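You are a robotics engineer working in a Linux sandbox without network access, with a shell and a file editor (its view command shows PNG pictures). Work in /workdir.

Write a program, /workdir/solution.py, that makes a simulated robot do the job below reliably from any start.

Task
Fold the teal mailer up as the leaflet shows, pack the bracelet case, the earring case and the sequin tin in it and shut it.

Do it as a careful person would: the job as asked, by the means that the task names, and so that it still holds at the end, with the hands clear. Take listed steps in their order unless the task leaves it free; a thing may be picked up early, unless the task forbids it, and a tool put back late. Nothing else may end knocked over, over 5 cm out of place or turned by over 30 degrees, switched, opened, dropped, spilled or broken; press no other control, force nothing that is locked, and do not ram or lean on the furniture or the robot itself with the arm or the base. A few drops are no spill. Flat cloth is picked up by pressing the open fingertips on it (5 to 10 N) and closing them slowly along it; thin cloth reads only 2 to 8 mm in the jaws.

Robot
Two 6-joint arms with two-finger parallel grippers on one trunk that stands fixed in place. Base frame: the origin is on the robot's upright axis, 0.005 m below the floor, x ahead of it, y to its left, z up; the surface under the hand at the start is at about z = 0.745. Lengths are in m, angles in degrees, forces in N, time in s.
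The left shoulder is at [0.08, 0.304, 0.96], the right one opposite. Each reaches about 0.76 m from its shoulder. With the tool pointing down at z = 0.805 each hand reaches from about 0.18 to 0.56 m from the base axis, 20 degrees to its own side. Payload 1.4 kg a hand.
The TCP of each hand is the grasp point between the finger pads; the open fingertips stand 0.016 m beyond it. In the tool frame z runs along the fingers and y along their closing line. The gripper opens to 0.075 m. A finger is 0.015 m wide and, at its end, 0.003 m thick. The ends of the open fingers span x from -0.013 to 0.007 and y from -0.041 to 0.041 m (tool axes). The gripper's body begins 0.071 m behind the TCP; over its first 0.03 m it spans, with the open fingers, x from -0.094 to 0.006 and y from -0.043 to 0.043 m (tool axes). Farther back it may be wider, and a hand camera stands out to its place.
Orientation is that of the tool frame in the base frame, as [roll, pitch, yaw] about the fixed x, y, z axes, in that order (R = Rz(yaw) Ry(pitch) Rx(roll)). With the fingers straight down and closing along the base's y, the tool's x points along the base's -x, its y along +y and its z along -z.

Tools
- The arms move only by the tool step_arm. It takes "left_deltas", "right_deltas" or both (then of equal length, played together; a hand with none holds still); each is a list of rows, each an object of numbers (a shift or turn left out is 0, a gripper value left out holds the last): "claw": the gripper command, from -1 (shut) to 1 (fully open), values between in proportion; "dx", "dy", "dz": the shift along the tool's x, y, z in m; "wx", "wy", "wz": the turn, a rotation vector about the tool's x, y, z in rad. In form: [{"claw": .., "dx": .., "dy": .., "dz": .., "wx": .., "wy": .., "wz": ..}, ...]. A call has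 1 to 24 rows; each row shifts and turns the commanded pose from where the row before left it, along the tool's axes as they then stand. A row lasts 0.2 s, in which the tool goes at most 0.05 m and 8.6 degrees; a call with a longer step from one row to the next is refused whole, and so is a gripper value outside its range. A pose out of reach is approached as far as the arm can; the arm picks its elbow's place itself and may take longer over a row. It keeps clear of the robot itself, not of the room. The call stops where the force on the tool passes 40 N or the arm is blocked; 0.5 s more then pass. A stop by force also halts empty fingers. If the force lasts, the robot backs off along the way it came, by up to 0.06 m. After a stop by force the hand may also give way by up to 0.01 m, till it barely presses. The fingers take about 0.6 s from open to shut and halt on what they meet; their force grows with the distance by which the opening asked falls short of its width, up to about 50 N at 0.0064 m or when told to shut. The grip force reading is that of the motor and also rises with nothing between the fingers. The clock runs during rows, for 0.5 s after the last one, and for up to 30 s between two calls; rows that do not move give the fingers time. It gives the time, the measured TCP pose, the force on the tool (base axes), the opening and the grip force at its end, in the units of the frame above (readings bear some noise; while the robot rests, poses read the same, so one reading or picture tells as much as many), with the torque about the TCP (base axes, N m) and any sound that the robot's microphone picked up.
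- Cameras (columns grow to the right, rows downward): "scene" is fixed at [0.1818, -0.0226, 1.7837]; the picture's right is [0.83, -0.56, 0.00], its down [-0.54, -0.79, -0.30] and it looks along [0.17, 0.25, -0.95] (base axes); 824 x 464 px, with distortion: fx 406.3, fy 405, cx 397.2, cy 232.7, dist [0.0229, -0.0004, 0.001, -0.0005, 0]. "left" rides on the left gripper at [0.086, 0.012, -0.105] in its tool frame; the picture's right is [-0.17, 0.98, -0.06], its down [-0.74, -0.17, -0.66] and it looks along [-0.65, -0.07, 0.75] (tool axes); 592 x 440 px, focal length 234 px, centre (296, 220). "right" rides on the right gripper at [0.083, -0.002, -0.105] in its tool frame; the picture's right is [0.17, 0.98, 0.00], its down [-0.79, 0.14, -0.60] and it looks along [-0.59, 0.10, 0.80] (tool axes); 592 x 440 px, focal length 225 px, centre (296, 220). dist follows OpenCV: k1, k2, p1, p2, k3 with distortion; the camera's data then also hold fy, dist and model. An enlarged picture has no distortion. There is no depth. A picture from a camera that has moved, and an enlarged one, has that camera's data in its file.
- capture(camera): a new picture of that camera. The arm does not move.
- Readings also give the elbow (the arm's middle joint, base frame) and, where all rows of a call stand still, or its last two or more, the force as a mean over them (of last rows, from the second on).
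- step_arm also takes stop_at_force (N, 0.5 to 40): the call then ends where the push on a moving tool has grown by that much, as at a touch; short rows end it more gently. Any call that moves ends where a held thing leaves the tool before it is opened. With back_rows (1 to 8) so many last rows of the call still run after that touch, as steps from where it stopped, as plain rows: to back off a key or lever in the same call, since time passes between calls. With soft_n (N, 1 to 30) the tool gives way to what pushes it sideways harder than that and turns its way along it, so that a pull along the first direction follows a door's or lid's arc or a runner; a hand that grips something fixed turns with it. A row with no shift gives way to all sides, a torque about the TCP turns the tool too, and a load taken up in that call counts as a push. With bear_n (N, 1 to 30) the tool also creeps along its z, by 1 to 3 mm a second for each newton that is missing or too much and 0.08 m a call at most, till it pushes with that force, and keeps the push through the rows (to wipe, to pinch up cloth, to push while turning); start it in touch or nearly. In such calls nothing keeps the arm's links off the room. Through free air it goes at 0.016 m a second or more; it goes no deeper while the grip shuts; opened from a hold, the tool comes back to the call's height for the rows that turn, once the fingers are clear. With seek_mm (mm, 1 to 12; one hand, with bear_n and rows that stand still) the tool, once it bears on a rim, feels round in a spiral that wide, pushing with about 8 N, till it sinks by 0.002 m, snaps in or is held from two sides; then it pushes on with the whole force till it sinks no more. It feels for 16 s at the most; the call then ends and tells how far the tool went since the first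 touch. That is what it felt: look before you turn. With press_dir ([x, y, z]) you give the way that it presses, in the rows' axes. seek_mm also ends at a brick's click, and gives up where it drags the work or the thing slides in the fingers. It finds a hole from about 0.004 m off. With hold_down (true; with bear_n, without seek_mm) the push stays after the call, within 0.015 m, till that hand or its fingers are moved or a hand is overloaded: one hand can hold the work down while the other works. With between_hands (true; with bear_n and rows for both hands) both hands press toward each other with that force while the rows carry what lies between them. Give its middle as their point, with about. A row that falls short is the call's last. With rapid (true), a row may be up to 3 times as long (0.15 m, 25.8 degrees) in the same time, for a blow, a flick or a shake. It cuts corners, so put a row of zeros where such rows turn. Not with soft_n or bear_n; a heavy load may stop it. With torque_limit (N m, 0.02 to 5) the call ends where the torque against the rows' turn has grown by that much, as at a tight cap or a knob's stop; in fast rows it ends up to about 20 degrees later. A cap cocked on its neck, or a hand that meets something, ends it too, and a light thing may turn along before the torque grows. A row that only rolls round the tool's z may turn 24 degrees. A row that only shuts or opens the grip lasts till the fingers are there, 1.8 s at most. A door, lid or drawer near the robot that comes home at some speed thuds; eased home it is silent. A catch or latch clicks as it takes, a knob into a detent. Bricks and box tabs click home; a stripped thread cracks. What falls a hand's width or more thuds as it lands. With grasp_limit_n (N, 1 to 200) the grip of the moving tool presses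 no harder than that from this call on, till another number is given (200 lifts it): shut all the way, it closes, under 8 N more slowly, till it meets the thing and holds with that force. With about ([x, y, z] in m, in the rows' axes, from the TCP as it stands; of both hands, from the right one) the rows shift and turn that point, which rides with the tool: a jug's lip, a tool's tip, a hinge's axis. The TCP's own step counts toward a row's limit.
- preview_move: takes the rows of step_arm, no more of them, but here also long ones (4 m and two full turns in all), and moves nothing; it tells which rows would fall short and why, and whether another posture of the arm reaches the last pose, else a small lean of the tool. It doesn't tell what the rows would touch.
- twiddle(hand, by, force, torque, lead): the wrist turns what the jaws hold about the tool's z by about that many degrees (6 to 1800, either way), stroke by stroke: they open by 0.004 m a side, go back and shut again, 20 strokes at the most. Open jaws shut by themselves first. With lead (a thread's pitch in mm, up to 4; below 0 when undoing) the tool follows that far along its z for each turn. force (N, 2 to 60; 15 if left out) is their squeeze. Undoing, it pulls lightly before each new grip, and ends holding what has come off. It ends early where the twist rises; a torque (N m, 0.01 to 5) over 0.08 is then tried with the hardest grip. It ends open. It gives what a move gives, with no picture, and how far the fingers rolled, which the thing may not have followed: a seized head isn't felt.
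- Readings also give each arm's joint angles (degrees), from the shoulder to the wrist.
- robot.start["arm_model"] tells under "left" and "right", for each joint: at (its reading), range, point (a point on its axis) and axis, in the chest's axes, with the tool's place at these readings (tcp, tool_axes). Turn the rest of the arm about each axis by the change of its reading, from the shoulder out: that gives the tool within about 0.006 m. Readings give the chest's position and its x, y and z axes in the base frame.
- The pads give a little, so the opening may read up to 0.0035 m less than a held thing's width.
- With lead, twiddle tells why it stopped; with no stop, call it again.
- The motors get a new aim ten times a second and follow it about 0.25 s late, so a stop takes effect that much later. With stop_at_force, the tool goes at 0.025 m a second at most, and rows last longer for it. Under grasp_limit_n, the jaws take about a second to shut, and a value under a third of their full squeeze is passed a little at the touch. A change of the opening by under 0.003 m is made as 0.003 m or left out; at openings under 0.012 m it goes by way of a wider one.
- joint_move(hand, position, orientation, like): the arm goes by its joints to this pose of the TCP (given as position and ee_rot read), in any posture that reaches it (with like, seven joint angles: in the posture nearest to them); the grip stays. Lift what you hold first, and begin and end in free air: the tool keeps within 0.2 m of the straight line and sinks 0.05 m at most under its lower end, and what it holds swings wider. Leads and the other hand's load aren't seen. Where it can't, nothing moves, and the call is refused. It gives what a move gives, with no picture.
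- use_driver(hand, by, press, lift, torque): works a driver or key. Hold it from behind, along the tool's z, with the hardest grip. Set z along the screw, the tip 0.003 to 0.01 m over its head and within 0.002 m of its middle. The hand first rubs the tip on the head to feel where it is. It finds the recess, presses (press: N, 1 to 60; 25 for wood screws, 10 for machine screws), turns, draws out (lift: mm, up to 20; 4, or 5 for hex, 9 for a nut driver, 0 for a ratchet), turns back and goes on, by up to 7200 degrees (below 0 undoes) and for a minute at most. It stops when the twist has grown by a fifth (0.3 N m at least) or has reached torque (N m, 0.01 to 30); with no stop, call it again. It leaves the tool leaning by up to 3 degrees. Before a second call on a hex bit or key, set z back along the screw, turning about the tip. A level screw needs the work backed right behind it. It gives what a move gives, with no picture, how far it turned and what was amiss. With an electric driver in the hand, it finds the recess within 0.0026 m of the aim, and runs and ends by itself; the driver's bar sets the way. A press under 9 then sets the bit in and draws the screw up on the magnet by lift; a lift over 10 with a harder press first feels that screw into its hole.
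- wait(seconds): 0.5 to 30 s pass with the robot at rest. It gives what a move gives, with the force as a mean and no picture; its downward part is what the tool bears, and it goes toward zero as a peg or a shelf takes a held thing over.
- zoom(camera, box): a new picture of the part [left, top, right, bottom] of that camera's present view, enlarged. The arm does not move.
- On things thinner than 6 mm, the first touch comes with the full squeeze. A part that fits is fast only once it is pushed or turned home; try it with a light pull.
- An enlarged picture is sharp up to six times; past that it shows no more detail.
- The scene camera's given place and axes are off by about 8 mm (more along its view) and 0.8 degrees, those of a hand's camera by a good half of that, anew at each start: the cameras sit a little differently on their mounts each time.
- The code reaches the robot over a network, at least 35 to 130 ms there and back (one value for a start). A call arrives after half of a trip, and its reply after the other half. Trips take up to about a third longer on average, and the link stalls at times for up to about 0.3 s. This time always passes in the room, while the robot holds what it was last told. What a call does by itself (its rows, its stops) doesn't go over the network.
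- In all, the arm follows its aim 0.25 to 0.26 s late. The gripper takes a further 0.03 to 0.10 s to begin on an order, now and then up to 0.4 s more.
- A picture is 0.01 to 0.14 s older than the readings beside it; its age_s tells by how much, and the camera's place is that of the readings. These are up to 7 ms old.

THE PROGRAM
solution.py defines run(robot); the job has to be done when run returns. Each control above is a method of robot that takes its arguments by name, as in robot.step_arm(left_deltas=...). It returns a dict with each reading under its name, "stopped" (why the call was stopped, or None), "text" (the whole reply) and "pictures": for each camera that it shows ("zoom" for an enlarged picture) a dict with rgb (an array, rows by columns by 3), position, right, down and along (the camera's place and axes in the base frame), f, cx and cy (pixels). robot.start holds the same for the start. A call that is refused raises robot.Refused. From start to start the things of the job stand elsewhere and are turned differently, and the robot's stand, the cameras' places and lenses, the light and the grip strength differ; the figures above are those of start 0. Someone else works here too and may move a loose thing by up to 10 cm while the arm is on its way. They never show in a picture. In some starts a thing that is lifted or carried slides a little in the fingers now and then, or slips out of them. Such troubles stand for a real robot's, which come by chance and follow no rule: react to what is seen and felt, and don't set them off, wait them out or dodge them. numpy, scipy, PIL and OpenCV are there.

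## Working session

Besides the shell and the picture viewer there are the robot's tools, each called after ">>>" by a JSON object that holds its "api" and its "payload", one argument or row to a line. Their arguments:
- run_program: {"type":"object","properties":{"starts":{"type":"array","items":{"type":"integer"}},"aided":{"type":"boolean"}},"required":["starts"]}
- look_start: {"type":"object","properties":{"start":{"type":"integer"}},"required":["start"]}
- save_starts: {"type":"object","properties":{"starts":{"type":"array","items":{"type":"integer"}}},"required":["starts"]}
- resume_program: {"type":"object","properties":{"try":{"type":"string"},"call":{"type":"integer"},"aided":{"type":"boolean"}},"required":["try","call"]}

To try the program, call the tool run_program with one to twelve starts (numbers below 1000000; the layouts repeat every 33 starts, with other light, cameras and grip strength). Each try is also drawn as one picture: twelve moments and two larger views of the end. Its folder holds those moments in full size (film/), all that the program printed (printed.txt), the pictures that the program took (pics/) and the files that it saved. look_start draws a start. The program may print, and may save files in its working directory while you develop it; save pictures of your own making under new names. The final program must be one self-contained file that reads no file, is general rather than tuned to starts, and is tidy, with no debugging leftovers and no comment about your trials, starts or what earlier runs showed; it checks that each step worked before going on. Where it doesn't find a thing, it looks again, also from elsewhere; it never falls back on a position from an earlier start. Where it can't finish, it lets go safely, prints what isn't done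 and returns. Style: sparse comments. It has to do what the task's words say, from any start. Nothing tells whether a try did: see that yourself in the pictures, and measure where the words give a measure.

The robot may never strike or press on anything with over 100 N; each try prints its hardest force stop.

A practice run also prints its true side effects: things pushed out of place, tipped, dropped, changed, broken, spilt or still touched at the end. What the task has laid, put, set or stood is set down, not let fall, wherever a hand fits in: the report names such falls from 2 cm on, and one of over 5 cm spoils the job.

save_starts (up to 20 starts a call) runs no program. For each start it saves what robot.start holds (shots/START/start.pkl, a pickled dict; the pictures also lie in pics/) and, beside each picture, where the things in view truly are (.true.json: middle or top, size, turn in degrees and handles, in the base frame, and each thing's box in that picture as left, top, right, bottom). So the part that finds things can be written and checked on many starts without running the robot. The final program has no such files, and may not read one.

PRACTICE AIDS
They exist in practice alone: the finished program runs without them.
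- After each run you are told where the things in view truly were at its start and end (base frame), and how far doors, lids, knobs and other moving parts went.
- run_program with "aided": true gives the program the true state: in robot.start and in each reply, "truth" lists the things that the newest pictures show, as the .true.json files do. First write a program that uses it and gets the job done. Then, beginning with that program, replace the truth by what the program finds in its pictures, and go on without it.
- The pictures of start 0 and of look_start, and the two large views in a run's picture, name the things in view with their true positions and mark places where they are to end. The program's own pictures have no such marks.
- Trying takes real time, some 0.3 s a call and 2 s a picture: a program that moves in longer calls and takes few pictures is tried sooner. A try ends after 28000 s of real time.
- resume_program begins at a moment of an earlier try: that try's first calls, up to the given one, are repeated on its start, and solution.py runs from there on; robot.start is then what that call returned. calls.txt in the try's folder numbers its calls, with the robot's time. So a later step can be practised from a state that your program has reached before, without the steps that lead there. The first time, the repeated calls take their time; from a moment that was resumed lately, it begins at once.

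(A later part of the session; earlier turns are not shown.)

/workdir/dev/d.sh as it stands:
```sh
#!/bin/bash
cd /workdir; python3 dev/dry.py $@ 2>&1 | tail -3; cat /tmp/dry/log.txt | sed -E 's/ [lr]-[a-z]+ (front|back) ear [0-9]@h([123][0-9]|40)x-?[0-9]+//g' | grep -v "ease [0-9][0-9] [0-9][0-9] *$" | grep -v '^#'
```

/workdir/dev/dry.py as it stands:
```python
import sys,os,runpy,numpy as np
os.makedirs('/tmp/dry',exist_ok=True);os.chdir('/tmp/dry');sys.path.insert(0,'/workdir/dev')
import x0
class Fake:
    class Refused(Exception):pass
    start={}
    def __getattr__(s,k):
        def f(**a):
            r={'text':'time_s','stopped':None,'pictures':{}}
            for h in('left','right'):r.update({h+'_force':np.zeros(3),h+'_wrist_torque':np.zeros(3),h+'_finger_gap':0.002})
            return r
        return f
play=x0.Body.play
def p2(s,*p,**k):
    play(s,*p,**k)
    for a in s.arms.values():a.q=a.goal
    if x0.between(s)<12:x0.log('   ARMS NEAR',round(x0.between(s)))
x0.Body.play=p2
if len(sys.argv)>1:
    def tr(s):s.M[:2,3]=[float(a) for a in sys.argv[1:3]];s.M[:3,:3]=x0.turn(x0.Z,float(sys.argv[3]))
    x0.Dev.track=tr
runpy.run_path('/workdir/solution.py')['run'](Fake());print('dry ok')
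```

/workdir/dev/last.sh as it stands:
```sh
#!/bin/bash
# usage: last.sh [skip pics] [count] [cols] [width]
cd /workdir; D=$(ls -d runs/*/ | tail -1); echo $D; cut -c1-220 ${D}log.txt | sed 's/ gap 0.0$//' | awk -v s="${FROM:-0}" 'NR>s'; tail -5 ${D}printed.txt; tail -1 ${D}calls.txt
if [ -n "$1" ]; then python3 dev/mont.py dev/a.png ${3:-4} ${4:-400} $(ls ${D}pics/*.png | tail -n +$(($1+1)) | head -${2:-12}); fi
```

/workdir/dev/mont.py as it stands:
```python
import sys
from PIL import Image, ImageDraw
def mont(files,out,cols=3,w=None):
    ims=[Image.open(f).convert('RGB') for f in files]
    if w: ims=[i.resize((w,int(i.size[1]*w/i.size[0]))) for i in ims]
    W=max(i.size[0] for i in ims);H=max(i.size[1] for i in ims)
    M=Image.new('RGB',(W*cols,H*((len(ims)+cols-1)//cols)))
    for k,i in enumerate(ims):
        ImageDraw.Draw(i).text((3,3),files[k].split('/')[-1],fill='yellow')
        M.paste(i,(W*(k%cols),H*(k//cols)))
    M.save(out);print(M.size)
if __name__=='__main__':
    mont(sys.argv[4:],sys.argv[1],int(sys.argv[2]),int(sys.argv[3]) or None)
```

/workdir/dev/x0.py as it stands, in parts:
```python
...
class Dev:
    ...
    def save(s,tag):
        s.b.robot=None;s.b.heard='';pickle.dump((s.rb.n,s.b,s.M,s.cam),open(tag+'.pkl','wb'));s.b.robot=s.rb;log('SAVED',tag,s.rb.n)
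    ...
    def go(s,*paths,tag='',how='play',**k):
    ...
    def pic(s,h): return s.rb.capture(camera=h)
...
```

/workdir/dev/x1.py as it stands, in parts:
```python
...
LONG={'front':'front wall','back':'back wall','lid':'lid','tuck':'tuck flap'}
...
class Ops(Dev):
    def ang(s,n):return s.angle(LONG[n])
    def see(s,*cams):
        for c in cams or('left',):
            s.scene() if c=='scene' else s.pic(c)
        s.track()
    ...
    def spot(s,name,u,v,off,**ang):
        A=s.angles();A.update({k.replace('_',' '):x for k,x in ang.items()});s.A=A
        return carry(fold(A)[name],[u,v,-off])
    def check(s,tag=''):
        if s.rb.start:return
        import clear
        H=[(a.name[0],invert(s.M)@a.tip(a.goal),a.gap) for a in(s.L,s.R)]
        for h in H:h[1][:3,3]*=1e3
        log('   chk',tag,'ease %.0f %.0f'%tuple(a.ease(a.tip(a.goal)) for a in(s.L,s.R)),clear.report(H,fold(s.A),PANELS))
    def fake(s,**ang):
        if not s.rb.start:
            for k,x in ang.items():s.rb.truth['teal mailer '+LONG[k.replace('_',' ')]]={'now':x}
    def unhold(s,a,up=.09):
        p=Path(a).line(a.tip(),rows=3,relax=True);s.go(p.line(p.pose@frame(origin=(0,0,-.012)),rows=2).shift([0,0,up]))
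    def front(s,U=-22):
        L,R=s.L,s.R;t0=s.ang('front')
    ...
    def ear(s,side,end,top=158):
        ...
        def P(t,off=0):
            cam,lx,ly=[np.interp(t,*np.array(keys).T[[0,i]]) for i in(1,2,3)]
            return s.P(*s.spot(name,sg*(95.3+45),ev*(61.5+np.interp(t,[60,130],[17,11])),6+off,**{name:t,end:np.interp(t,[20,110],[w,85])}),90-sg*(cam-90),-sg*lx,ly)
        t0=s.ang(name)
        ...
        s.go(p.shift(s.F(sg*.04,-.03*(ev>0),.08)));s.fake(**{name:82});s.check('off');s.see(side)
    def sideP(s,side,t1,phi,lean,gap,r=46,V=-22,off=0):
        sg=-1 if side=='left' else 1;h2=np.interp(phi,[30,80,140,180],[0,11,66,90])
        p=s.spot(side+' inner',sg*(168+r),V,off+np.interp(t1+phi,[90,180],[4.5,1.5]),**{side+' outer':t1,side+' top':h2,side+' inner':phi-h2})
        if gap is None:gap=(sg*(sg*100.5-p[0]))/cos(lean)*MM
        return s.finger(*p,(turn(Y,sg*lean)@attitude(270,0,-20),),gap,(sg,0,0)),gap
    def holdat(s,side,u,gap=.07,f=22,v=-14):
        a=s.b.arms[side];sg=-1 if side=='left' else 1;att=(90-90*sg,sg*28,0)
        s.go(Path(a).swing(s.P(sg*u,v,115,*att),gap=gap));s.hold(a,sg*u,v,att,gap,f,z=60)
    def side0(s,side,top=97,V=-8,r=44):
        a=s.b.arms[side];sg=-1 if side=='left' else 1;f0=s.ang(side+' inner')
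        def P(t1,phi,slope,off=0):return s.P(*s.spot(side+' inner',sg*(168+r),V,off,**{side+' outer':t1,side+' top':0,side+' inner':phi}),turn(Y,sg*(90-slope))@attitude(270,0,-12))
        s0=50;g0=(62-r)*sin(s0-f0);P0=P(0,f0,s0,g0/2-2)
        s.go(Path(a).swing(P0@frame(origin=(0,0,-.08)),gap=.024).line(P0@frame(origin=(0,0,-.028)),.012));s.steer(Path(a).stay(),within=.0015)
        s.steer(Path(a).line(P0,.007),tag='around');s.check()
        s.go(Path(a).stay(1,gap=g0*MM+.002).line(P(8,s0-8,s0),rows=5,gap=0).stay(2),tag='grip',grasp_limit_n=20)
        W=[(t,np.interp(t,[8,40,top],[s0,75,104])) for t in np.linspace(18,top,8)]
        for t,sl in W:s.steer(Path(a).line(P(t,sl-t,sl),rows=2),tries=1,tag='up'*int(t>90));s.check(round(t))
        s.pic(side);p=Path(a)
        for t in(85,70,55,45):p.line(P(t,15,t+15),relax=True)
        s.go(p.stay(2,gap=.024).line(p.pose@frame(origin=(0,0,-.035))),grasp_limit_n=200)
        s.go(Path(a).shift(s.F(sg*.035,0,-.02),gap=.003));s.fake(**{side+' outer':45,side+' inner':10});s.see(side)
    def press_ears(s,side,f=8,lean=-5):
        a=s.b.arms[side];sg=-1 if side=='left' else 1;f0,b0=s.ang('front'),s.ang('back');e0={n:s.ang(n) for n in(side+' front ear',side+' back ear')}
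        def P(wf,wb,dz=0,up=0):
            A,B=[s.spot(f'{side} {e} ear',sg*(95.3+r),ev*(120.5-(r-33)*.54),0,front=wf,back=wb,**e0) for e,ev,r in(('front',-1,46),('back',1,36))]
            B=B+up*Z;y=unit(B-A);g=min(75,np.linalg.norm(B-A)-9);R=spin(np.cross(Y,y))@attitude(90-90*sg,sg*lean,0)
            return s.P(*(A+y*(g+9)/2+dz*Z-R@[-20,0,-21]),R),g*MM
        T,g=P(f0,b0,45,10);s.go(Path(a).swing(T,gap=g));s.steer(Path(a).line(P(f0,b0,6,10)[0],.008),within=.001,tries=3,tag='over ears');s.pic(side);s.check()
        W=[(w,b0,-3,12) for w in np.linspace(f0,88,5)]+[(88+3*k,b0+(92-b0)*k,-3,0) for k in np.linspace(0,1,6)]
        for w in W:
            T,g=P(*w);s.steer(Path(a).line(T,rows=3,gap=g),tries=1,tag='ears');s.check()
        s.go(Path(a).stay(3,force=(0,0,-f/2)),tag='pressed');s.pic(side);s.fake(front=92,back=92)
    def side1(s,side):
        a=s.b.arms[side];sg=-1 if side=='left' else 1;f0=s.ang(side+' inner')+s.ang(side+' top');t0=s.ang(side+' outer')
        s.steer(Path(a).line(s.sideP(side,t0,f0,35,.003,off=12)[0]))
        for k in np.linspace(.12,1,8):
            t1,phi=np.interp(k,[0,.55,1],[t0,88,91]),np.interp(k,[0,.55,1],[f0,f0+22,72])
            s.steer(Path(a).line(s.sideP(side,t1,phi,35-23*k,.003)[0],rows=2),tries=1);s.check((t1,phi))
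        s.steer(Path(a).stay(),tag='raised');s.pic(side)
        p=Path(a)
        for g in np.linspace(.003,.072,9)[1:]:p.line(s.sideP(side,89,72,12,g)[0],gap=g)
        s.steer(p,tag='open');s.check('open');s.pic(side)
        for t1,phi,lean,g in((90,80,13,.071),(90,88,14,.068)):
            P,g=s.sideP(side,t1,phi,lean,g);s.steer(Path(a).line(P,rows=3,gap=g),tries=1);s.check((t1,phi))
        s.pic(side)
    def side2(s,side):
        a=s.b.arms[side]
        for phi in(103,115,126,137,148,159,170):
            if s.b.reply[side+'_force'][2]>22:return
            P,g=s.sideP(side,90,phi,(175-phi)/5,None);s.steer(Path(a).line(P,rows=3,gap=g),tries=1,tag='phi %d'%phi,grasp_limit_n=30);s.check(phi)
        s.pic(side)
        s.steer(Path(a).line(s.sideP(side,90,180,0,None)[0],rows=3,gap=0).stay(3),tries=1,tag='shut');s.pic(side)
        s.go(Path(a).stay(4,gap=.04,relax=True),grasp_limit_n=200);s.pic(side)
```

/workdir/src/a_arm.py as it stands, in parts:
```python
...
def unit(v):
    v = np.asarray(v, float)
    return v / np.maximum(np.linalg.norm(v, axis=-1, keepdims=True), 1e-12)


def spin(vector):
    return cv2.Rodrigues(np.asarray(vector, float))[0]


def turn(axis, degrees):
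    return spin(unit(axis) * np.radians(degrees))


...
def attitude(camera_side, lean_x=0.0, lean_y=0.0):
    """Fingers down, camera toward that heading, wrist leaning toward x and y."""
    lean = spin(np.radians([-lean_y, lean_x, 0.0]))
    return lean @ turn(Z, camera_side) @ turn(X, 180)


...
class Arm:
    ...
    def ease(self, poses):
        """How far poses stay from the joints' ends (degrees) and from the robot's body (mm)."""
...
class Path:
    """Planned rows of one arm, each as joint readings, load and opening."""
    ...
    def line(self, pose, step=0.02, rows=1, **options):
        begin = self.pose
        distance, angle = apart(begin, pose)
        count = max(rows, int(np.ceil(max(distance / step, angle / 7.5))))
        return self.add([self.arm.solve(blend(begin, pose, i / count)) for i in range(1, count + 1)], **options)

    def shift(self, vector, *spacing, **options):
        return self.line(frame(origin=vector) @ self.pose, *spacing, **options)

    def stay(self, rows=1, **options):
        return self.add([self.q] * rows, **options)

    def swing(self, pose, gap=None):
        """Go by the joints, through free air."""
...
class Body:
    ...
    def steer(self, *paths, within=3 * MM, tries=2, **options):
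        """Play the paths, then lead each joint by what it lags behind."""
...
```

```bash
cd /workdir
python3 - <<'E'
s=open('/workdir/dev/x1.py').read()
s=s.replace("ev*(61.5+np.interp(t,[60,130],[17,11])),6+off,**{name:t,end:np.interp(t,[20,110],[w,85])}","ev*(61.5+14),6+off,**{name:t,end:np.interp(t,[0,40],[w,83])}")
a=s.index("    def sideP(")
s=s[:a]+'''    def fear(s,side,top=160):
        sg=-1 if side=='left' else 1;a=s.b.arms[side];name=f'{side} front ear';w=s.ang('front');t0=s.ang(name)
        def P(t,wall,off=0,up=0,roll=None):
            p=s.spot(name,sg*(95.3+38),-61.5-35-up,off,**{name:t,'front':wall});h=90-sg*(90-(t if roll is None else roll))
            return s.P(*p,turn(X,90-wall)@turn(Z,h)@attitude(180,-15,0))
        ts=next(t for t in np.arange(t0,60,2) if min(a.ease(P(t0,w,0,z,t)) for z in(0,45))>3);log('front ear from',t0,ts)
        s.go(Path(a).swing(P(t0,w,0,60,ts),gap=.045));s.steer(Path(a).line(P(t0,w,0,35,ts)));s.check()
        s.steer(Path(a).line(P(t0,w,0,0,ts),.01),tag='around');s.check()
        s.go(Path(a).stay(1,gap=.016).line(P(ts,w),rows=4,gap=0).stay(2),tag='grip',grasp_limit_n=15);s.pic(side)
        for W in np.split(np.linspace(ts,top,19)[1:],3):
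            p=Path(a)
            for t in W:p.line(P(t,84))
            s.steer(p,tries=1,tag='ear %d'%t);s.check(t)
        s.pic(side);p=Path(a)
        for t in np.linspace(top,90,14):p.line(P(t,85),relax=True)
        s.go(p.stay(3,gap=.03));s.pic(side);s.go(Path(a).line(P(90,85,0,50)),grasp_limit_n=200);s.fake(**{name:90});s.see(side)
    def clamp(s,side,f=10):
        sg=-1 if side=='left' else 1;a=s.b.arms[side]
        P=lambda z:s.P(sg*97,0,z,270,0,-22)
        s.go(Path(a).swing(P(80),gap=.04));s.steer(Path(a).stay());s.check()
        s.steer(Path(a).line(P(24),.012),within=.001,tries=3,tag='around');s.check()
        s.go(Path(a).stay(1,gap=.012).stay(3,gap=0),grasp_limit_n=25,tag='grip');s.pic(side)
        s.go(Path(a).line(P(12),rows=5,force=(0,0,-f)),tag='down');s.pic(side);s.fake(front=93,back=93)
'''+s[a:]
open('/workdir/dev/x1.py','w').write(s)
E
cat > solution.py <<'E'
import sys;sys.path.insert(0,'/workdir/dev')
from x1 import *
def run(robot):
    s=d=Ops(robot,'054_start12/front.pkl');L,R,F=d.L,d.R,d.F
    d.fake(front=86,tuck=17,left_inner=30,right_inner=11,back=84,lid=-8,left_back_ear=-34,right_back_ear=-34,left_front_ear=-12,right_front_ear=-12)
    d.rb.truth['teal mailer right back ear']={'now':-34};d.rb.truth['teal mailer right front ear']={'now':-12}
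    d.go(Path(R).swing(d.P(150,-90,150,0,15,-10)).swing(d.P(200,0,150,270,25,0)));d.see('right')
    d.ear('right','back');d.fear('right');d.unhold(L);d.go(Path(L).swing(d.P(-220,-30,150,270,-25,0)))
    d.holdat('right',135);d.save('ears1')
    d.ear('left','back');d.fear('left');d.save('ears2')
    d.unhold(R);d.go(Path(L).swing(d.P(-220,-30,150,270,-25,0)));d.clamp('right');d.save('clamp')
E
dev/d.sh | head -30
```

```text
dry ok
front ear from -12 22
   chk  ease 27 5 
   chk  ease 27 5 
   chk 160.0 ease 27 53 r-front 1@h23x7
SAVED ears1 259
front ear from -12 0
   chk  ease 5 57 
   chk  ease 5 57 
   chk 160.0 ease 46 57 l-front 1@h23x7
SAVED ears2 289
SAVED clamp 298
```

>>> {"api": "resume_program", "payload": {
  "try": "054_start12",
  "call": 223,
  "aided": true
}}

```text
start 12: the program ran to its end; ended at 462 s after 80 calls; force stops 0; side effects: mailer right front ear is still touched; mailer right back ear is still touched; picture: runs/056_start12/film.png
truly, at the start (base frame, m): teal mailer middle [0.4, 0.095, 0.742], turned -98.0 degrees; bracelet case middle [0.498, -0.207, 0.758], turned 96.0 degrees; teal mailer inside top [0.404, 0.094, 0.744], turned -98.0 degrees; earring case middle [0.388, -0.193, 0.758], turned 134.0 degrees; sequin tin middle [0.317, -0.218, 0.758], turned -92.0 degrees; teal mailer front wall middle [0.308, 0.107, 0.742], turned to 0.0 degrees (shut 90.0, open 0.0); teal mailer left front ear middle [0.326, 0.228, 0.742], turned to -0.0 degrees (shut 90.0, open 0.0); teal mailer right front ear middle [0.293, -0.014, 0.742], turned to -0.0 degrees (shut 90.0, open 0.0); teal mailer left outer wall middle [0.418, 0.223, 0.742], turned to 0.0 degrees (shut 90.0, open 0.0); teal mailer right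 outer wall middle [0.383, -0.034, 0.742], turned to 0.0 degrees (shut 90.0, open 0.0); teal mailer back wall middle [0.492, 0.082, 0.742], turned to -0.0 degrees (shut 90.0, open 0.0); teal mailer left wall top middle [0.422, 0.258, 0.742], turned to 0.0 degrees (shut 90.0, open 0.0); teal mailer right wall top middle [0.378, -0.069, 0.742], turned to 0.0 degrees (shut 90.0, open 0.0); teal mailer right inner wall middle [0.373, -0.103, 0.742], turned to 0.0 degrees (shut 90.0, open 0.0); order board middle [0.418, -0.208, 0.745], turned -89.0 degrees; teal mailer left inner wall middle [0.427, 0.292, 0.742], turned to 0.0 degrees (shut 90.0, open 0.0)
truly, at the end (base frame, m): teal mailer middle [0.429, 0.113, 0.742], turned -85.0 degrees; bracelet case middle [0.498, -0.207, 0.758], turned 96.0 degrees; teal mailer inside top [0.433, 0.114, 0.744], turned -85.0 degrees; sequin tin middle [0.317, -0.218, 0.758], turned -92.0 degrees; teal mailer right front ear middle [0.401, 0.015, 0.774], turned to 88.8 degrees (shut 90.0, open 0.0); teal mailer right back ear middle [0.478, 0.022, 0.777], turned to 89.0 degrees (shut 90.0, open 0.0); teal mailer right outer wall middle [0.441, -0.016, 0.742], turned to 0.0 degrees (shut 90.0, open 0.0); teal mailer right wall top middle [0.444, -0.051, 0.742], turned to 0.3 degrees (shut 90.0, open 0.0); teal mailer right inner wall middle [0.447, -0.084, 0.748], turned to 10.9 degrees (shut 90.0, open 0.0); teal mailer front wall middle [0.366, 0.108, 0.773], turned to 85.3 degrees (shut 90.0, open 0.0); teal mailer back wall middle [0.497, 0.119, 0.773], turned to 78.2 degrees (shut 90.0, open 0.0); teal mailer right lid wing middle [0.534, 0.012, 0.861], turned to 0.1 degrees (shut 90.0, open 0.0); teal mailer left inner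 wall middle [0.412, 0.307, 0.759], turned to 31.8 degrees (shut 90.0, open 0.0); teal mailer lid middle [0.524, 0.122, 0.86], turned to -8.4 degrees (shut 90.0, open 0.0); teal mailer left lid wing middle [0.515, 0.232, 0.861], turned to 0.2 degrees (shut 90.0, open 0.0); teal mailer left wall top middle [0.415, 0.278, 0.742], turned to 0.7 degrees (shut 90.0, open 0.0)
truly, parts that move: teal mailer front wall turns from 90 (shut) to 0 (open) degrees: 0 at the start, 0 to 86.1 on the way, 85.3 at the end; teal mailer left front ear turns from 90 (shut) to 0 (open) degrees: -0 at the start, -11.6 to 152 on the way, 80.6 at the end; teal mailer right front ear turns from 90 (shut) to 0 (open) degrees: -0 at the start, -11.6 to 153.9 on the way, 88.8 at the end; teal mailer left outer wall turns from 90 (shut) to 0 (open) degrees: 0 at the start, 0 to 1 on the way, 0 at the end; teal mailer right outer wall turns from 90 (shut) to 0 (open) degrees: 0 at the start, 0 to 0.1 on the way, 0 at the end; teal mailer back wall turns from 90 (shut) to 0 (open) degrees: -0 at the start, -0 to 92.5 on the way, 78.2 at the end; teal mailer left wall top turns from 90 (shut) to 0 (open) degrees: 0 at the start, 0 to 0.7 on the way, 0.7 at the end; teal mailer right wall top turns from 90 (shut) to 0 (open) degrees: 0 at the start, 0 to 0.3 on the way, 0.3 at the end
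```

```bash
cd /workdir; dev/last.sh | sed -E 's/ (Li|Ri|Lt|Rt)=-?[0-9]+//g'; 
```

```text
runs/056_start12/
  #225 432,114,742 y-85 B=84 F=86 Lbe=-34 Lfe=-12
#241 ear 158 r at56,41,17 err-2,-2,-2 F1,-2,0 g 3.4 0.1
  #242 431,114,742 y-86 B=81 F=86 Lbe=-34 Lfe=-12 Rbe=160
  #244 431,114,742 y-86 Lbe=-34 Lfe=-12 Rbe=85 Rfe=-12
front ear from -11.6 22.4
#247 around r at133,-72,34 err1,-0,-0 F-0,-2,2 g 44.8 0.1
#248 grip r at130,-49,36 err3,-4,1 F4,-6,0 g 17.8 0.4
  #249 431,114,742 y-85 Lbe=-34 Lfe=-12 Rbe=85 Rfe=9
#250 ear 68 r at109,-30,38 err-0,-2,0 F3,-3,0 g 2.6 14.4
#251 ear 114 r at80,-31,38 err-1,-1,1 F2,-1,-0 g 2.6 14.5
#252 ear 160 r at60,-52,36 err1,1,2 F-1,2,2 g 3.0 17.3
  #253 431,114,742 y-86 F=83 Lbe=-34 Lfe=-12 Rbe=85 Rfe=154
  #255 431,114,742 y-86 F=85 Lbe=-34 Lfe=-12 Rbe=85 Rfe=82
  #257 431,114,742 y-86 F=85 Lbe=-34 Lfe=-12 Rbe=85 Rfe=82
#261 hold r at135,-14,2 err5,-4,-3 F-1,2,24 g 69.6 0.0
SAVED ears1 261
#276 ear 158 l at-56,41,17 err0,-4,-2 F-1,-2,-1 g 3.0 0.1
  #277 431,113,742 y-85 B=79 F=85 Lbe=154 Lfe=-12 Rbe=85 Rfe=81
  #279 431,113,742 y-85 Lbe=82 Lfe=-12 Rbe=85 Rfe=81
front ear from -11.6 0.40000000000000036
#282 around l at-133,-72,34 err-2,-1,-1 F1,-1,3 g 44.8 0.0
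#283 grip l at-133,-64,35 err1,2,2 F-3,-5,1 g 17.8 0.3
  #284 431,113,742 y-85 F=85 Lbe=82 Lfe=-4 Rbe=85 Rfe=81
#285 ear 53 l at-118,-35,38 err1,-3,0 F-3,-3,1 g 2.4 17.2
#286 ear 106 l at-84,-29,39 err-0,-3,0 F-1,-2,1 g 2.4 17.6
#287 ear 160 l at-60,-52,36 err-2,1,2 F1,1,2 g 3.2 21.6
  #288 431,114,742 y-85 B=78 F=82 Lbe=82 Lfe=152 Rbe=85 Rfe=81
  #290 431,114,742 y-85 F=85 Lbe=82 Lfe=81 Rbe=85 Rfe=81
  #292 431,114,742 y-85 F=85 Lbe=82 Lfe=81 Rbe=85 Rfe=81
SAVED ears2 292
#299 around r at97,-0,24 err1,-1,-5 F1,-3,0 g 39.6 0.0
#300 grip r at97,-0,24 err1,-1,-4 F1,-2,-0 g 2.2 25.1
  #301 429,113,742 y-85 B=78 F=85 L=-8 Rbe=88 Rfe=88
#302 down r at97,-0,12 err0,-2,6 F1,-3,12 g 2.2 25.2
  #303 429,113,742 y-85 B=78 F=85 L=-8 Rbe=89 Rfe=89
SAVED clamp 303
303 462.2 s capture
```

```bash
cd /workdir
python3 - <<'E'
s=open('/workdir/dev/x1.py').read()
s=s.replace("""s.go(Path(a).stay(1,gap=.012).stay(3,gap=0),grasp_limit_n=25,tag='grip');s.pic(side)
        s.go(Path(a).line(P(12),rows=5,force=(0,0,-f)),tag='down');s.pic(side);s.fake(front=93,back=93)""","""s.go(Path(a).stay(1,gap=.012).stay(3,gap=0),grasp_limit_n=5,tag='grip')
        s.go(Path(a).line(P(20),rows=2,force=(0,0,-6)).line(P(2),rows=6,force=(0,0,-f)),tag='down');s.pic(side);s.fake(front=93,back=93)
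        s.go(Path(a).stay(3,force=(0,0,-18)),grasp_limit_n=25,tag='held');s.pic(side)""").replace("s.steer(Path(a).line(P(24),.012),within=.001,tries=3,tag='around')","s.steer(Path(a).line(P(28),.012),within=.001,tries=3,tag='around')")
open('/workdir/dev/x1.py','w').write(s)
E
cat > solution.py <<'E'
import sys;sys.path.insert(0,'/workdir/dev')
from x1 import *
def run(robot):
    s=d=Ops(robot,'056_start12/ears2.pkl');L,R,F=d.L,d.R,d.F
    d.fake(front=85,tuck=17,left_inner=30,right_inner=11,back=78,lid=-8,left_back_ear=82,right_back_ear=85,left_front_ear=81,right_front_ear=81)
    d.unhold(R);d.go(Path(L).swing(d.P(-220,-30,150,270,-25,0)));d.clamp('right');d.see('left');d.save('clamp')
    d.side0('left');d.save('side0')
    d.side1('left');d.save('side1')
    d.side2('left');d.save('side2')
E
dev/d.sh | head -30
```

```text
    log('   chk',tag,'ease %.0f %.0f'%tuple(a.ease(a.tip(a.goal)) for a in(s.L,s.R)),clear.report(H,fold(s.A),PANELS))
                                                                                                         ^^^
AttributeError: 'Ops' object has no attribute 'A'
```

```bash
cd /workdir; sed -i "s/clear.report(H,fold(s.A),PANELS)/clear.report(H,fold(getattr(s,'A',None) or s.angles()),PANELS)/" dev/x1.py; dev/d.sh | head -30
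```

```text
dry ok
SAVED clamp 303
   chk  ease 46 56 r-lid 1@h69x-95 r-right front ear 1@h62x8 r-right back ear 1@h42x-44 r-right wing 1@h69x-95
   chk 18 ease 54 56 l-left inner 0@h20x7 r-lid 1@h69x-95 r-right front ear 1@h62x8 r-right back ear 1@h42x-44 r-right wing 1@h69x-95
   chk 29 ease 55 56 l-left inner 0@h20x7 r-lid 1@h69x-95 r-right front ear 1@h62x8 r-right back ear 1@h42x-44 r-right wing 1@h69x-95
   chk 41 ease 52 56 l-left inner 0@h20x7 r-lid 1@h69x-95 r-right front ear 1@h62x8 r-right back ear 1@h42x-44 r-right wing 1@h69x-95
   chk 52 ease 50 56 l-left inner 0@h20x7 r-lid 1@h69x-95 r-right front ear 1@h62x8 r-right back ear 1@h42x-44 r-right wing 1@h69x-95
   chk 63 ease 46 56 l-left inner 0@h20x7 r-lid 1@h69x-95 r-right front ear 1@h62x8 r-right back ear 1@h42x-44 r-right wing 1@h69x-95
   chk 74 ease 43 56 l-lid 6@h60x-87 l-tuck 1@h80x-91 l-left inner 0@h20x7 r-lid 1@h69x-95 r-right front ear 1@h62x8 r-right back ear 1@h42x-44 r-right wing 1@h69x-95
   chk 86 ease 38 56 l-lid 5@h61x-91 l-tuck 1@h80x-91 l-left inner 0@h20x7 r-lid 1@h69x-95 r-right front ear 1@h62x8 r-right back ear 1@h42x-44 r-right wing 1@h69x-95
   chk 97 ease 33 56 l-lid 0@h61x-91 l-tuck 0@h105x-92 l-left inner 0@h20x7 r-lid 1@h69x-95 r-right front ear 1@h62x8 r-right back ear 1@h42x-44 r-right wing 1@h69x-95
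SAVED side0 319
   chk (np.float64(54.38181818181818), np.float64(14.8)) ease 46 56 l-left inner 0@h17x7 r-lid 1@h69x-95 r-right front ear 1@h62x8 r-right back ear 1@h42x-44 r-right wing 1@h69x-95
   chk (np.float64(64.21038961038961), np.float64(19.82857142857143)) ease 46 56 r-lid 1@h69x-95 r-right front ear 1@h62x8 r-right back ear 1@h42x-44 r-right wing 1@h69x-95
   chk (np.float64(74.03896103896103), np.float64(24.857142857142858)) ease 46 56 r-lid 1@h69x-95 r-right front ear 1@h62x8 r-right back ear 1@h42x-44 r-right wing 1@h69x-95
   chk (np.float64(83.86753246753247), np.float64(29.885714285714286)) ease 47 56 r-lid 1@h69x-95 r-right front ear 1@h62x8 r-right back ear 1@h42x-44 r-right wing 1@h69x-95
   chk (np.float64(88.48571428571428), np.float64(38.476190476190474)) ease 48 56 r-lid 1@h69x-95 r-right front ear 1@h62x8 r-right back ear 1@h42x-44 r-right wing 1@h69x-95
   chk (np.float64(89.32380952380953), np.float64(49.650793650793645)) ease 49 56 r-lid 1@h69x-95 r-right front ear 1@h62x8 r-right back ear 1@h42x-44 r-right wing 1@h69x-95
   chk (np.float64(90.16190476190476), np.float64(60.82539682539683)) ease 50 56 r-lid 1@h69x-95 r-right front ear 1@h62x8 r-right back ear 1@h42x-44 r-right wing 1@h69x-95
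   chk (np.float64(91.0), np.float64(72.0)) ease 51 56 r-lid 1@h69x-95 r-right front ear 1@h62x8 r-right back ear 1@h42x-44 r-right wing 1@h69x-95
   chk open ease 47 56 r-lid 1@h69x-95 r-right front ear 1@h62x8 r-right back ear 1@h42x-44 r-right wing 1@h69x-95
   chk (90, 80) ease 47 56 r-lid 1@h69x-95 r-right front ear 1@h62x8 r-right back ear 1@h42x-44 r-right wing 1@h69x-95
   chk (90, 88) ease 46 56 r-lid 1@h69x-95 r-right front ear 1@h62x8 r-right back ear 1@h42x-44 r-right wing 1@h69x-95
SAVED side1 335
   chk 103 ease 45 56 r-lid 1@h69x-95 r-right front ear 1@h62x8 r-right back ear 1@h42x-44 r-right wing 1@h69x-95
   chk 115 ease 45 56 r-lid 1@h69x-95 r-right front ear 1@h62x8 r-right back ear 1@h42x-44 r-right wing 1@h69x-95
   chk 126 ease 46 56 r-lid 1@h69x-95 r-right front ear 1@h62x8 r-right back ear 1@h42x-44 r-right wing 1@h69x-95
   chk 137 ease 46 56 r-lid 1@h69x-95 r-right front ear 1@h62x8 r-right back ear 1@h42x-44 r-right wing 1@h69x-95
   chk 148 ease 46 56 r-lid 1@h69x-95 r-right front ear 1@h62x8 r-right back ear 1@h42x-44 r-right wing 1@h69x-95
   chk 159 ease 47 56 l-left outer 4@h48x8 l-left top 4@h48x8 r-lid 1@h69x-95 r-right front ear 1@h62x8 r-right back ear 1@h42x-44 r-right wing 1@h69x-95
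```

```bash
cd /workdir; sed -i "s/P=lambda z:s.P(sg\*97,0,z,270,0,-22)/P=lambda z:s.P(sg*97,0,z,270,0,-28)/; s/def side0(s,side,top=97,V=-8,r=44)/def side0(s,side,top=97,V=-14,r=42)/; s/attitude(270,0,-12))/attitude(270,0,-20))/" dev/x1.py
cat > dev/d.sh <<'E'
#!/bin/bash
cd /workdir; python3 dev/dry.py $@ 2>&1 | tail -3; cat /tmp/dry/log.txt | sed -E 's/np.float64//g; s/([0-9])\.[0-9]{3,}/\1/g; s/ [lr]-[a-z]+ (front ear|back ear|inner) [0-9]@h([123][0-9]|4[0-2])x-?[0-9]+//g' | grep -v "ease [0-9][0-9] [0-9][0-9] *$" | grep -v '^#' | awk '{k=$0; sub(/.*ease -?[0-9]+ -?[0-9]+/,"",k); if(k!=p||k==" ")print; p=k}'
E
dev/d.sh | head -30
```

```text
dry ok
SAVED clamp 303
   chk  ease 45 66 r-lid 7@h62x-95 r-right front ear 1@h69x8 r-right wing 7@h62x-95
SAVED side0 319
   chk ((54), (14.8)) ease 46 66 r-lid 7@h62x-95 r-right front ear 1@h69x8 r-right wing 7@h62x-95
SAVED side1 335
   chk 103 ease 45 66 r-lid 7@h62x-95 r-right front ear 1@h69x8 r-right wing 7@h62x-95
   chk 159 ease 47 66 l-left outer 4@h48x8 l-left top 4@h48x8 r-lid 7@h62x-95 r-right front ear 1@h69x8 r-right wing 7@h62x-95
   chk 170 ease 47 66 l-left outer 3@h51x8 l-left top 3@h51x8 r-lid 7@h62x-95 r-right front ear 1@h69x8 r-right wing 7@h62x-95
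SAVED side2 347
```

>>> {"api": "resume_program", "payload": {
  "try": "056_start12",
  "call": 292,
  "aided": true
}}

```text
start 12: the program ran to its end; ended at 517 s after 64 calls; force stops 0; side effects: mailer right front ear is still touched; mailer left inner is still touched; mailer right back ear is still touched; picture: runs/057_start12/film.png
truly, at the start (base frame, m): teal mailer middle [0.4, 0.095, 0.742], turned -98.0 degrees; bracelet case middle [0.498, -0.207, 0.758], turned 96.0 degrees; teal mailer inside top [0.404, 0.094, 0.744], turned -98.0 degrees; earring case middle [0.388, -0.193, 0.758], turned 134.0 degrees; sequin tin middle [0.317, -0.218, 0.758], turned -92.0 degrees; teal mailer front wall middle [0.308, 0.107, 0.742], turned to 0.0 degrees (shut 90.0, open 0.0); teal mailer left front ear middle [0.326, 0.228, 0.742], turned to -0.0 degrees (shut 90.0, open 0.0); teal mailer right front ear middle [0.293, -0.014, 0.742], turned to -0.0 degrees (shut 90.0, open 0.0); teal mailer left outer wall middle [0.418, 0.223, 0.742], turned to 0.0 degrees (shut 90.0, open 0.0); teal mailer right outer wall middle [0.383, -0.034, 0.742], turned to 0.0 degrees (shut 90.0, open 0.0); teal mailer back wall middle [0.492, 0.082, 0.742], turned to -0.0 degrees (shut 90.0, open 0.0); teal mailer left wall top middle [0.422, 0.258, 0.742], turned to 0.0 degrees (shut 90.0, open 0.0); teal mailer right wall top middle [0.378, -0.069, 0.742], turned to 0.0 degrees (shut 90.0, open 0.0); teal mailer right inner wall middle [0.373, -0.103, 0.742], turned to 0.0 degrees (shut 90.0, open 0.0); order board middle [0.418, -0.208, 0.745], turned -89.0 degrees; teal mailer left inner wall middle [0.427, 0.292, 0.742], turned to 0.0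 degrees (shut 90.0, open 0.0)
truly, at the end (base frame, m): teal mailer middle [0.436, 0.115, 0.742], turned -89.0 degrees; bracelet case middle [0.498, -0.207, 0.758], turned 96.0 degrees; teal mailer inside top [0.44, 0.115, 0.744], turned -89.0 degrees; earring case middle [0.388, -0.193, 0.758], turned 134.0 degrees; sequin tin middle [0.317, -0.218, 0.758], turned -92.0 degrees; teal mailer left front ear middle [0.399, 0.209, 0.773], turned to 89.6 degrees (shut 90.0, open 0.0); teal mailer right front ear middle [0.402, 0.027, 0.773], turned to 107.3 degrees (shut 90.0, open 0.0); teal mailer left outer wall middle [0.433, 0.213, 0.774], turned to 89.8 degrees (shut 90.0, open 0.0); teal mailer left inner wall middle [0.433, 0.198, 0.781], turned to 118.5 degrees (shut 90.0, open 0.0); teal mailer right back ear middle [0.478, 0.029, 0.776], turned to 106.8 degrees (shut 90.0, open 0.0); teal mailer left wall top middle [0.433, 0.211, 0.808], turned to 41.7 degrees (shut 90.0, open 0.0); teal mailer right outer wall middle [0.439, -0.015, 0.742], turned to 0.3 degrees (shut 90.0, open 0.0); teal mailer left back ear middle [0.472, 0.211, 0.776], turned to 89.5 degrees (shut 90.0, open 0.0); teal mailer right wall top middle [0.44, -0.05, 0.742], turned to 0.3 degrees (shut 90.0, open 0.0); teal mailer front wall middle [0.374, 0.113, 0.773], turned to 89.1 degrees (shut 90.0, open 0.0); teal mailer back wall middle [0.502, 0.117, 0.773], turned to 81.5 degrees (shut 90.0, open 0.0)
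truly, parts that move: teal mailer front wall turns from 90 (shut) to 0 (open) degrees: 0 at the start, 0 to 89.3 on the way, 89.1 at the end; teal mailer left front ear turns from 90 (shut) to 0 (open) degrees: -0 at the start, -11.6 to 152 on the way, 89.6 at the end; teal mailer right front ear turns from 90 (shut) to 0 (open) degrees: -0 at the start, -11.6 to 153.9 on the way, 107.3 at the end; teal mailer left outer wall turns from 90 (shut) to 0 (open) degrees: 0 at the start, 0 to 90.5 on the way, 89.8 at the end; teal mailer right outer wall turns from 90 (shut) to 0 (open) degrees: 0 at the start, 0 to 0.3 on the way, 0.3 at the end; teal mailer back wall turns from 90 (shut) to 0 (open) degrees: -0 at the start, -0 to 92.5 on the way, 81.5 at the end; teal mailer left wall top turns from 90 (shut) to 0 (open) degrees: 0 at the start, -1.6 to 55.1 on the way, 41.7 at the end; teal mailer right wall top turns from 90 (shut) to 0 (open) degrees: 0 at the start, 0 to 0.3 on the way, 0.3 at the end
```

```bash
cd /workdir; dev/last.sh | sed -E 's/ (Ri|Rt)=-?[0-9]+//g'; 
```

```text
runs/057_start12/
#299 around r at97,-0,28 err0,-1,-3 F2,-2,0 g 39.6 0.2
#300 grip r at97,-0,28 err0,-0,-1 F2,-3,0 g 2.2 22.3
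#301 down r at97,-0,2 err-5,0,20 F2,-6,19 g 2.0 22.2
  #302 430,114,742 y-85 B=79 F=87 L=-8 Li=32 Rbe=92 Rfe=95
#303 held r at97,-0,2 err-11,-2,18 F2,-7,26 g 2.4 23.7
  #304 430,114,742 y-86 B=80 F=88 L=-8 Li=32 Rbe=98 Rfe=101
  #305 430,114,742 y-86 B=80 F=88 L=-8 Li=32 Rbe=98 Rfe=101
SAVED clamp 305
#310 around l at-204,-14,21 err1,0,1 F-2,-0,2 g 23.6 0.1
#311 grip l at-194,-14,42 err-1,0,-1 F-2,2,-2 g 2.4 20.5
#319 up l at-80,-14,110 err-6,2,2 F-4,1,-2 g 2.4 20.1
  #320 431,114,742 y-86 B=80 F=88 Lbe=90 Lfe=90 Li=17 Lo=90 Lt=-2 Rbe=101 Rfe=104
  #323 433,114,742 y-86 B=80 F=89 L=-8 Li=25 Lo=42 Rbe=102 Rfe=105
SAVED side0 323
#333 raised l at-54,-22,85 err-1,0,-0 F-3,-4,1 g 1.8 0.0
  #334 433,114,742 y-87 B=80 F=89 Lbe=90 Lfe=90 Li=65 Lo=90 Lt=11 Rbe=103 Rfe=106
#336 open l at-91,-22,79 err4,3,2 F2,3,-0 g 72.2 0.0
  #337 433,114,742 y-87 B=80 F=89 Lbe=89 Lfe=89 Li=66 Lo=88 Lt=10 Rbe=103 Rfe=106
  #340 433,114,742 y-87 B=80 F=89 Lbe=88 Lfe=89 Li=84 Lo=85 Lt=11 Rbe=103 Rfe=106
SAVED side1 340
#341 phi 103 l at-75,-22,53 err-3,-0,-2 F-1,0,3 g 53.6 0.5
#342 phi 115 l at-76,-22,45 err-1,-1,0 F-1,-5,2 g 50.6 0.2
#343 phi 126 l at-78,-22,37 err-1,1,2 F-1,-2,2 g 45.6 0.4
#344 phi 137 l at-80,-22,31 err-1,1,2 F0,-1,2 g 40.8 0.6
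#345 phi 148 l at-83,-22,25 err-0,2,4 F-1,-3,5 g 33.0 2.6
  #346 !! stopped in row 3 (left hand): the held thing left the tool; the commanded pose is now the measured one
TROUBLE stopped in row 3 (left hand): the held thing left the tool; the commanded pose is now the measured one
#348 phi 159 l at-88,-20,28 err0,0,0 F-1,-0,0 g 25.4 3.9
  #349 !! stopped in row 3 (left hand): the held thing left the tool; the commanded pose is now the measured one
TROUBLE stopped in row 3 (left hand): the held thing left the tool; the commanded pose is now the measured one
#351 phi 170 l at-92,-17,27 err0,0,0 F-0,-0,1 g 18.8 4.1
  #352 435,114,742 y-88 B=81 F=89 Lbe=90 Lfe=90 Li=123 Lo=90 Lt=42 Rbe=106 Rfe=107
#353 shut l at-95,-22,17 err-1,5,8 F0,-0,6 g 8.8 31.4
  #354 435,114,742 y-88 B=81 F=89 Lbe=90 Lfe=90 Li=124 Lo=90 Lt=55 Rbe=107 Rfe=108
  #356 436,115,742 y-89 B=82 F=89 Lbe=90 Lfe=90 Li=118 Lo=90 Lt=42 Rbe=107 Rfe=107
SAVED side2 356
356 517.3 s capture
```

```bash
cd /workdir
python3 - <<'E'
s=open('/workdir/dev/x1.py').read()
a=s.index("    def clamp(");b=s.index("    def sideP(")
s=s[:a]+'''    def square(s,side,f=7):
        sg=-1 if side=='left' else 1;a=s.b.arms[side];f0,b0=s.ang('front'),s.ang('back')
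        def P(wf,wb,dz=0):
            A,B=[s.spot(f'{side} {e} ear',sg*(95.3+45),ev*(61.5+52.5),0,front=wf,back=wb) for e,ev in(('front',-1),('back',1))]
            y=unit((B-A)*[.5,1,.5]);R=spin(np.cross(Y,y))@attitude(90-90*sg,sg*3,0)
            return s.P(*((A+B)/2+dz*Z-R@[-2,0,0]),R),(np.linalg.norm(B-A)-5)*MM
        T,g=P(f0,b0,40);s.go(Path(a).swing(T,gap=g));s.steer(Path(a).line(P(f0,b0,8)[0],.008),within=.001,tries=3,tag='over ears');s.pic(side);s.check()
        p=Path(a).line(P(f0,b0,0)[0],rows=3,force=(0,0,-2))
        for k in np.linspace(0,1,6)[1:]:
            T,g=P(f0+(93-f0)*k,b0+(93-b0)*k);p.line(T,gap=g,force=(0,0,-f*k-2*(1-k)))
        s.go(p.stay(2),tag='down');s.pic(side);s.check()
        p=Path(a).stay(3,force=(0,0,0))
        for w in(91,89,87,85):
            T,g=P(w,w);p.line(T,rows=2,gap=g)
        s.go(p.shift([0,0,.008],rows=3).shift([0,0,.04]));s.fake(front=88,back=88);s.see(side)
'''+s[b:]
a=s.index("    def press_ears(");b=s.index("    def side1(")
s=s[:a]+s[b:]
a=s.index("    def side2(")
s=s[:a]+'''    def side2(s,side):
        a=s.b.arms[side]
        for phi in(103,115,126,137):
            P,g=s.sideP(side,90,phi,(175-phi)/5,None);s.steer(Path(a).line(P,rows=3,gap=g),tries=1,tag='phi %d'%phi,grasp_limit_n=14);s.check(phi)
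        s.pic(side);s.save('half')
        p=Path(a)
        for phi in(148,159,170,180):
            P,g=s.sideP(side,90,phi,(180-phi)/5,None);p.line(P,rows=2,gap=g-.002)
        s.go(p.stay(3,gap=0),tag='shut');s.pic(side);s.save('shut')
        for f in(12,20,28):s.go(Path(a).stay(4,force=(0,0,-f)),tag='drag');s.pic(side)
        s.go(Path(a).line(a.tip(),rows=3,relax=True).stay(4,gap=.04),grasp_limit_n=200);s.pic(side)
'''
open('/workdir/dev/x1.py','w').write(s)
E
cat > solution.py <<'E'
import sys;sys.path.insert(0,'/workdir/dev')
from x1 import *
def run(robot):
    s=d=Ops(robot,'056_start12/ears2.pkl');L,R,F=d.L,d.R,d.F
    d.fake(front=85,tuck=17,left_inner=30,right_inner=11,back=78,lid=-8,left_back_ear=82,right_back_ear=85,left_front_ear=81,right_front_ear=81)
    d.unhold(R);d.go(Path(L).swing(d.P(-220,-30,150,270,-25,0)));d.square('right');d.see('left');d.save('square')
    d.holdat('right',45,.06,v=-2)
    d.side0('left');d.save('side0')
    d.side1('left');d.save('side1')
    d.side2('left');d.save('side2')
E
dev/d.sh | head -30
```

```text
dry ok
SAVED square 302
   chk  ease 45 48 r-front 4@h69x8 r-back 8@h69x8 r-lid 8@h73x8
SAVED side0 320
   chk ((54), (14.8)) ease 46 48 r-front 4@h69x8 r-back 8@h69x8 r-lid 8@h73x8
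SAVED side1 336
   chk 103 ease 45 48 r-front 4@h69x8 r-back 8@h69x8 r-lid 8@h73x8
SAVED half 341
SAVED shut 343
SAVED side2 351
```

>>> {"api": "resume_program", "payload": {
  "try": "056_start12",
  "call": 292,
  "aided": true
}}

```text
start 12: the program crashed; ended at 450 s after 2 calls; force stops 0; side effects: none; picture: runs/058_start12/film.png
truly, at the start (base frame, m): teal mailer middle [0.4, 0.095, 0.742], turned -98.0 degrees; bracelet case middle [0.498, -0.207, 0.758], turned 96.0 degrees; teal mailer inside top [0.404, 0.094, 0.744], turned -98.0 degrees; earring case middle [0.388, -0.193, 0.758], turned 134.0 degrees; sequin tin middle [0.317, -0.218, 0.758], turned -92.0 degrees; teal mailer front wall middle [0.308, 0.107, 0.742], turned to 0.0 degrees (shut 90.0, open 0.0); teal mailer left front ear middle [0.326, 0.228, 0.742], turned to -0.0 degrees (shut 90.0, open 0.0); teal mailer right front ear middle [0.293, -0.014, 0.742], turned to -0.0 degrees (shut 90.0, open 0.0); teal mailer left outer wall middle [0.418, 0.223, 0.742], turned to 0.0 degrees (shut 90.0, open 0.0); teal mailer right outer wall middle [0.383, -0.034, 0.742], turned to 0.0 degrees (shut 90.0, open 0.0); teal mailer back wall middle [0.492, 0.082, 0.742], turned to -0.0 degrees (shut 90.0, open 0.0); teal mailer left wall top middle [0.422, 0.258, 0.742], turned to 0.0 degrees (shut 90.0, open 0.0); teal mailer right wall top middle [0.378, -0.069, 0.742], turned to 0.0 degrees (shut 90.0, open 0.0); teal mailer right inner wall middle [0.373, -0.103, 0.742], turned to 0.0 degrees (shut 90.0, open 0.0); order board middle [0.418, -0.208, 0.745], turned -89.0 degrees; teal mailer left inner wall middle [0.427, 0.292, 0.742], turned to 0.0 degrees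 (shut 90.0, open 0.0)
truly, at the end (base frame, m): teal mailer middle [0.431, 0.113, 0.742], turned -85.0 degrees; teal mailer inside top [0.435, 0.114, 0.744], turned -85.0 degrees; earring case middle [0.388, -0.193, 0.758], turned 134.0 degrees; sequin tin middle [0.317, -0.218, 0.758], turned -92.0 degrees; teal mailer right front ear middle [0.402, 0.012, 0.774], turned to 81.4 degrees (shut 90.0, open 0.0); teal mailer right back ear middle [0.479, 0.019, 0.777], turned to 84.5 degrees (shut 90.0, open 0.0); teal mailer right wall top middle [0.444, -0.051, 0.742], turned to 0.3 degrees (shut 90.0, open 0.0); teal mailer right outer wall middle [0.441, -0.016, 0.742], turned to 0.0 degrees (shut 90.0, open 0.0); teal mailer right lid wing middle [0.534, 0.011, 0.861], turned to 0.1 degrees (shut 90.0, open 0.0); teal mailer right inner wall middle [0.446, -0.085, 0.748], turned to 10.9 degrees (shut 90.0, open 0.0); teal mailer left inner wall middle [0.416, 0.307, 0.759], turned to 31.8 degrees (shut 90.0, open 0.0); teal mailer left lid wing middle [0.517, 0.231, 0.861], turned to 0.2 degrees (shut 90.0, open 0.0); teal mailer left wall top middle [0.418, 0.278, 0.742], turned to 0.7 degrees (shut 90.0, open 0.0); teal mailer front wall middle [0.367, 0.108, 0.773], turned to 85.3 degrees (shut 90.0, open 0.0); teal mailer left front ear middle [0.386, 0.209, 0.774], turned to 80.6 degrees (shut 90.0, open 0.0); teal mailer lid middle [0.525, 0.121, 0.86], turned to -8.4 degrees (shut 90.0, open 0.0)
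truly, parts that move: teal mailer front wall turns from 90 (shut) to 0 (open) degrees: 0 at the start, 0 to 85.3 on the way, 85.3 at the end; teal mailer left front ear turns from 90 (shut) to 0 (open) degrees: -0 at the start, -0 to 80.6 on the way, 80.6 at the end; teal mailer right front ear turns from 90 (shut) to 0 (open) degrees: -0 at the start, -0 to 81.4 on the way, 81.4 at the end; teal mailer left outer wall turns from 90 (shut) to 0 (open) degrees: 0 at the start, 0 to 0 on the way, 0 at the end; teal mailer right outer wall turns from 90 (shut) to 0 (open) degrees: 0 at the start, 0 to 0 on the way, 0 at the end; teal mailer back wall turns from 90 (shut) to 0 (open) degrees: -0 at the start, -0 to -0 on the way, -0 at the end; teal mailer left wall top turns from 90 (shut) to 0 (open) degrees: 0 at the start, 0 to 0.7 on the way, 0.7 at the end; teal mailer right wall top turns from 90 (shut) to 0 (open) degrees: 0 at the start, 0 to 0.3 on the way, 0.3 at the end
Traceback (most recent call last):
  File "solution.py", line 6, in run
    d.unhold(R);d.go(Path(L).swing(d.P(-220,-30,150,270,-25,0)));d.square('right');d.see('left');d.save('square')
                                                                 ~~~~~~~~^^^^^^^^^
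  File "/workdir/dev/x1.py", line 180, in square
    T,g=P(f0,b0,40);s.go(Path(a).swing(T,gap=g));s.steer(Path(a).line(P(f0,b0,8)[0],.008),within=.001,tries=3,tag='over ears');s.pic(side);s.check()
                         ~~~~~~~~~~~~~^^^^^^^^^
  File "a_arm", line 256, in swing
  File "a_arm", line 179, in solve
x0.OutOfReach: the right hand cannot reach [0.486, 0.016, 0.831]
```

```bash
cd /workdir; dev/last.sh | sed -E 's/ (Ri|Rt)=-?[0-9]+//g'; 
```

```text
runs/058_start12/
    T,g=P(f0,b0,40);s.go(Path(a).swing(T,gap=g));s.steer(Path(a).line(P(f0,b0,8)[0],.008),within=.001,tries=3,tag='over ears');s.pic(side);s.check()
                         ~~~~~~~~~~~~~^^^^^^^^^
  File "a_arm", line 256, in swing
  File "a_arm", line 179, in solve
x0.OutOfReach: the right hand cannot reach [0.486, 0.016, 0.831]
294 449.7 s step_arm
```

```bash
cd /workdir; python3 - <<'E'
s=open('/workdir/dev/x1.py').read()
a=s.index("    def fake(");b=s.index("    def unhold(")
s=s[:a]+'''    def fake(s,**ang):
        seen=[t['name'] for t in (s.rb.__dict__.get('last') or s.rb.start).get('truth') or []]
        for k,x in ang.items():
            n='teal mailer '+LONG[k.replace('_',' ')]
            if n not in seen:s.rb.truth[n]={'now':x}
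'''+s[b:]
open('/workdir/dev/x1.py','w').write(s)
E
dev/d.sh | head -1
```

```text
dry ok
```

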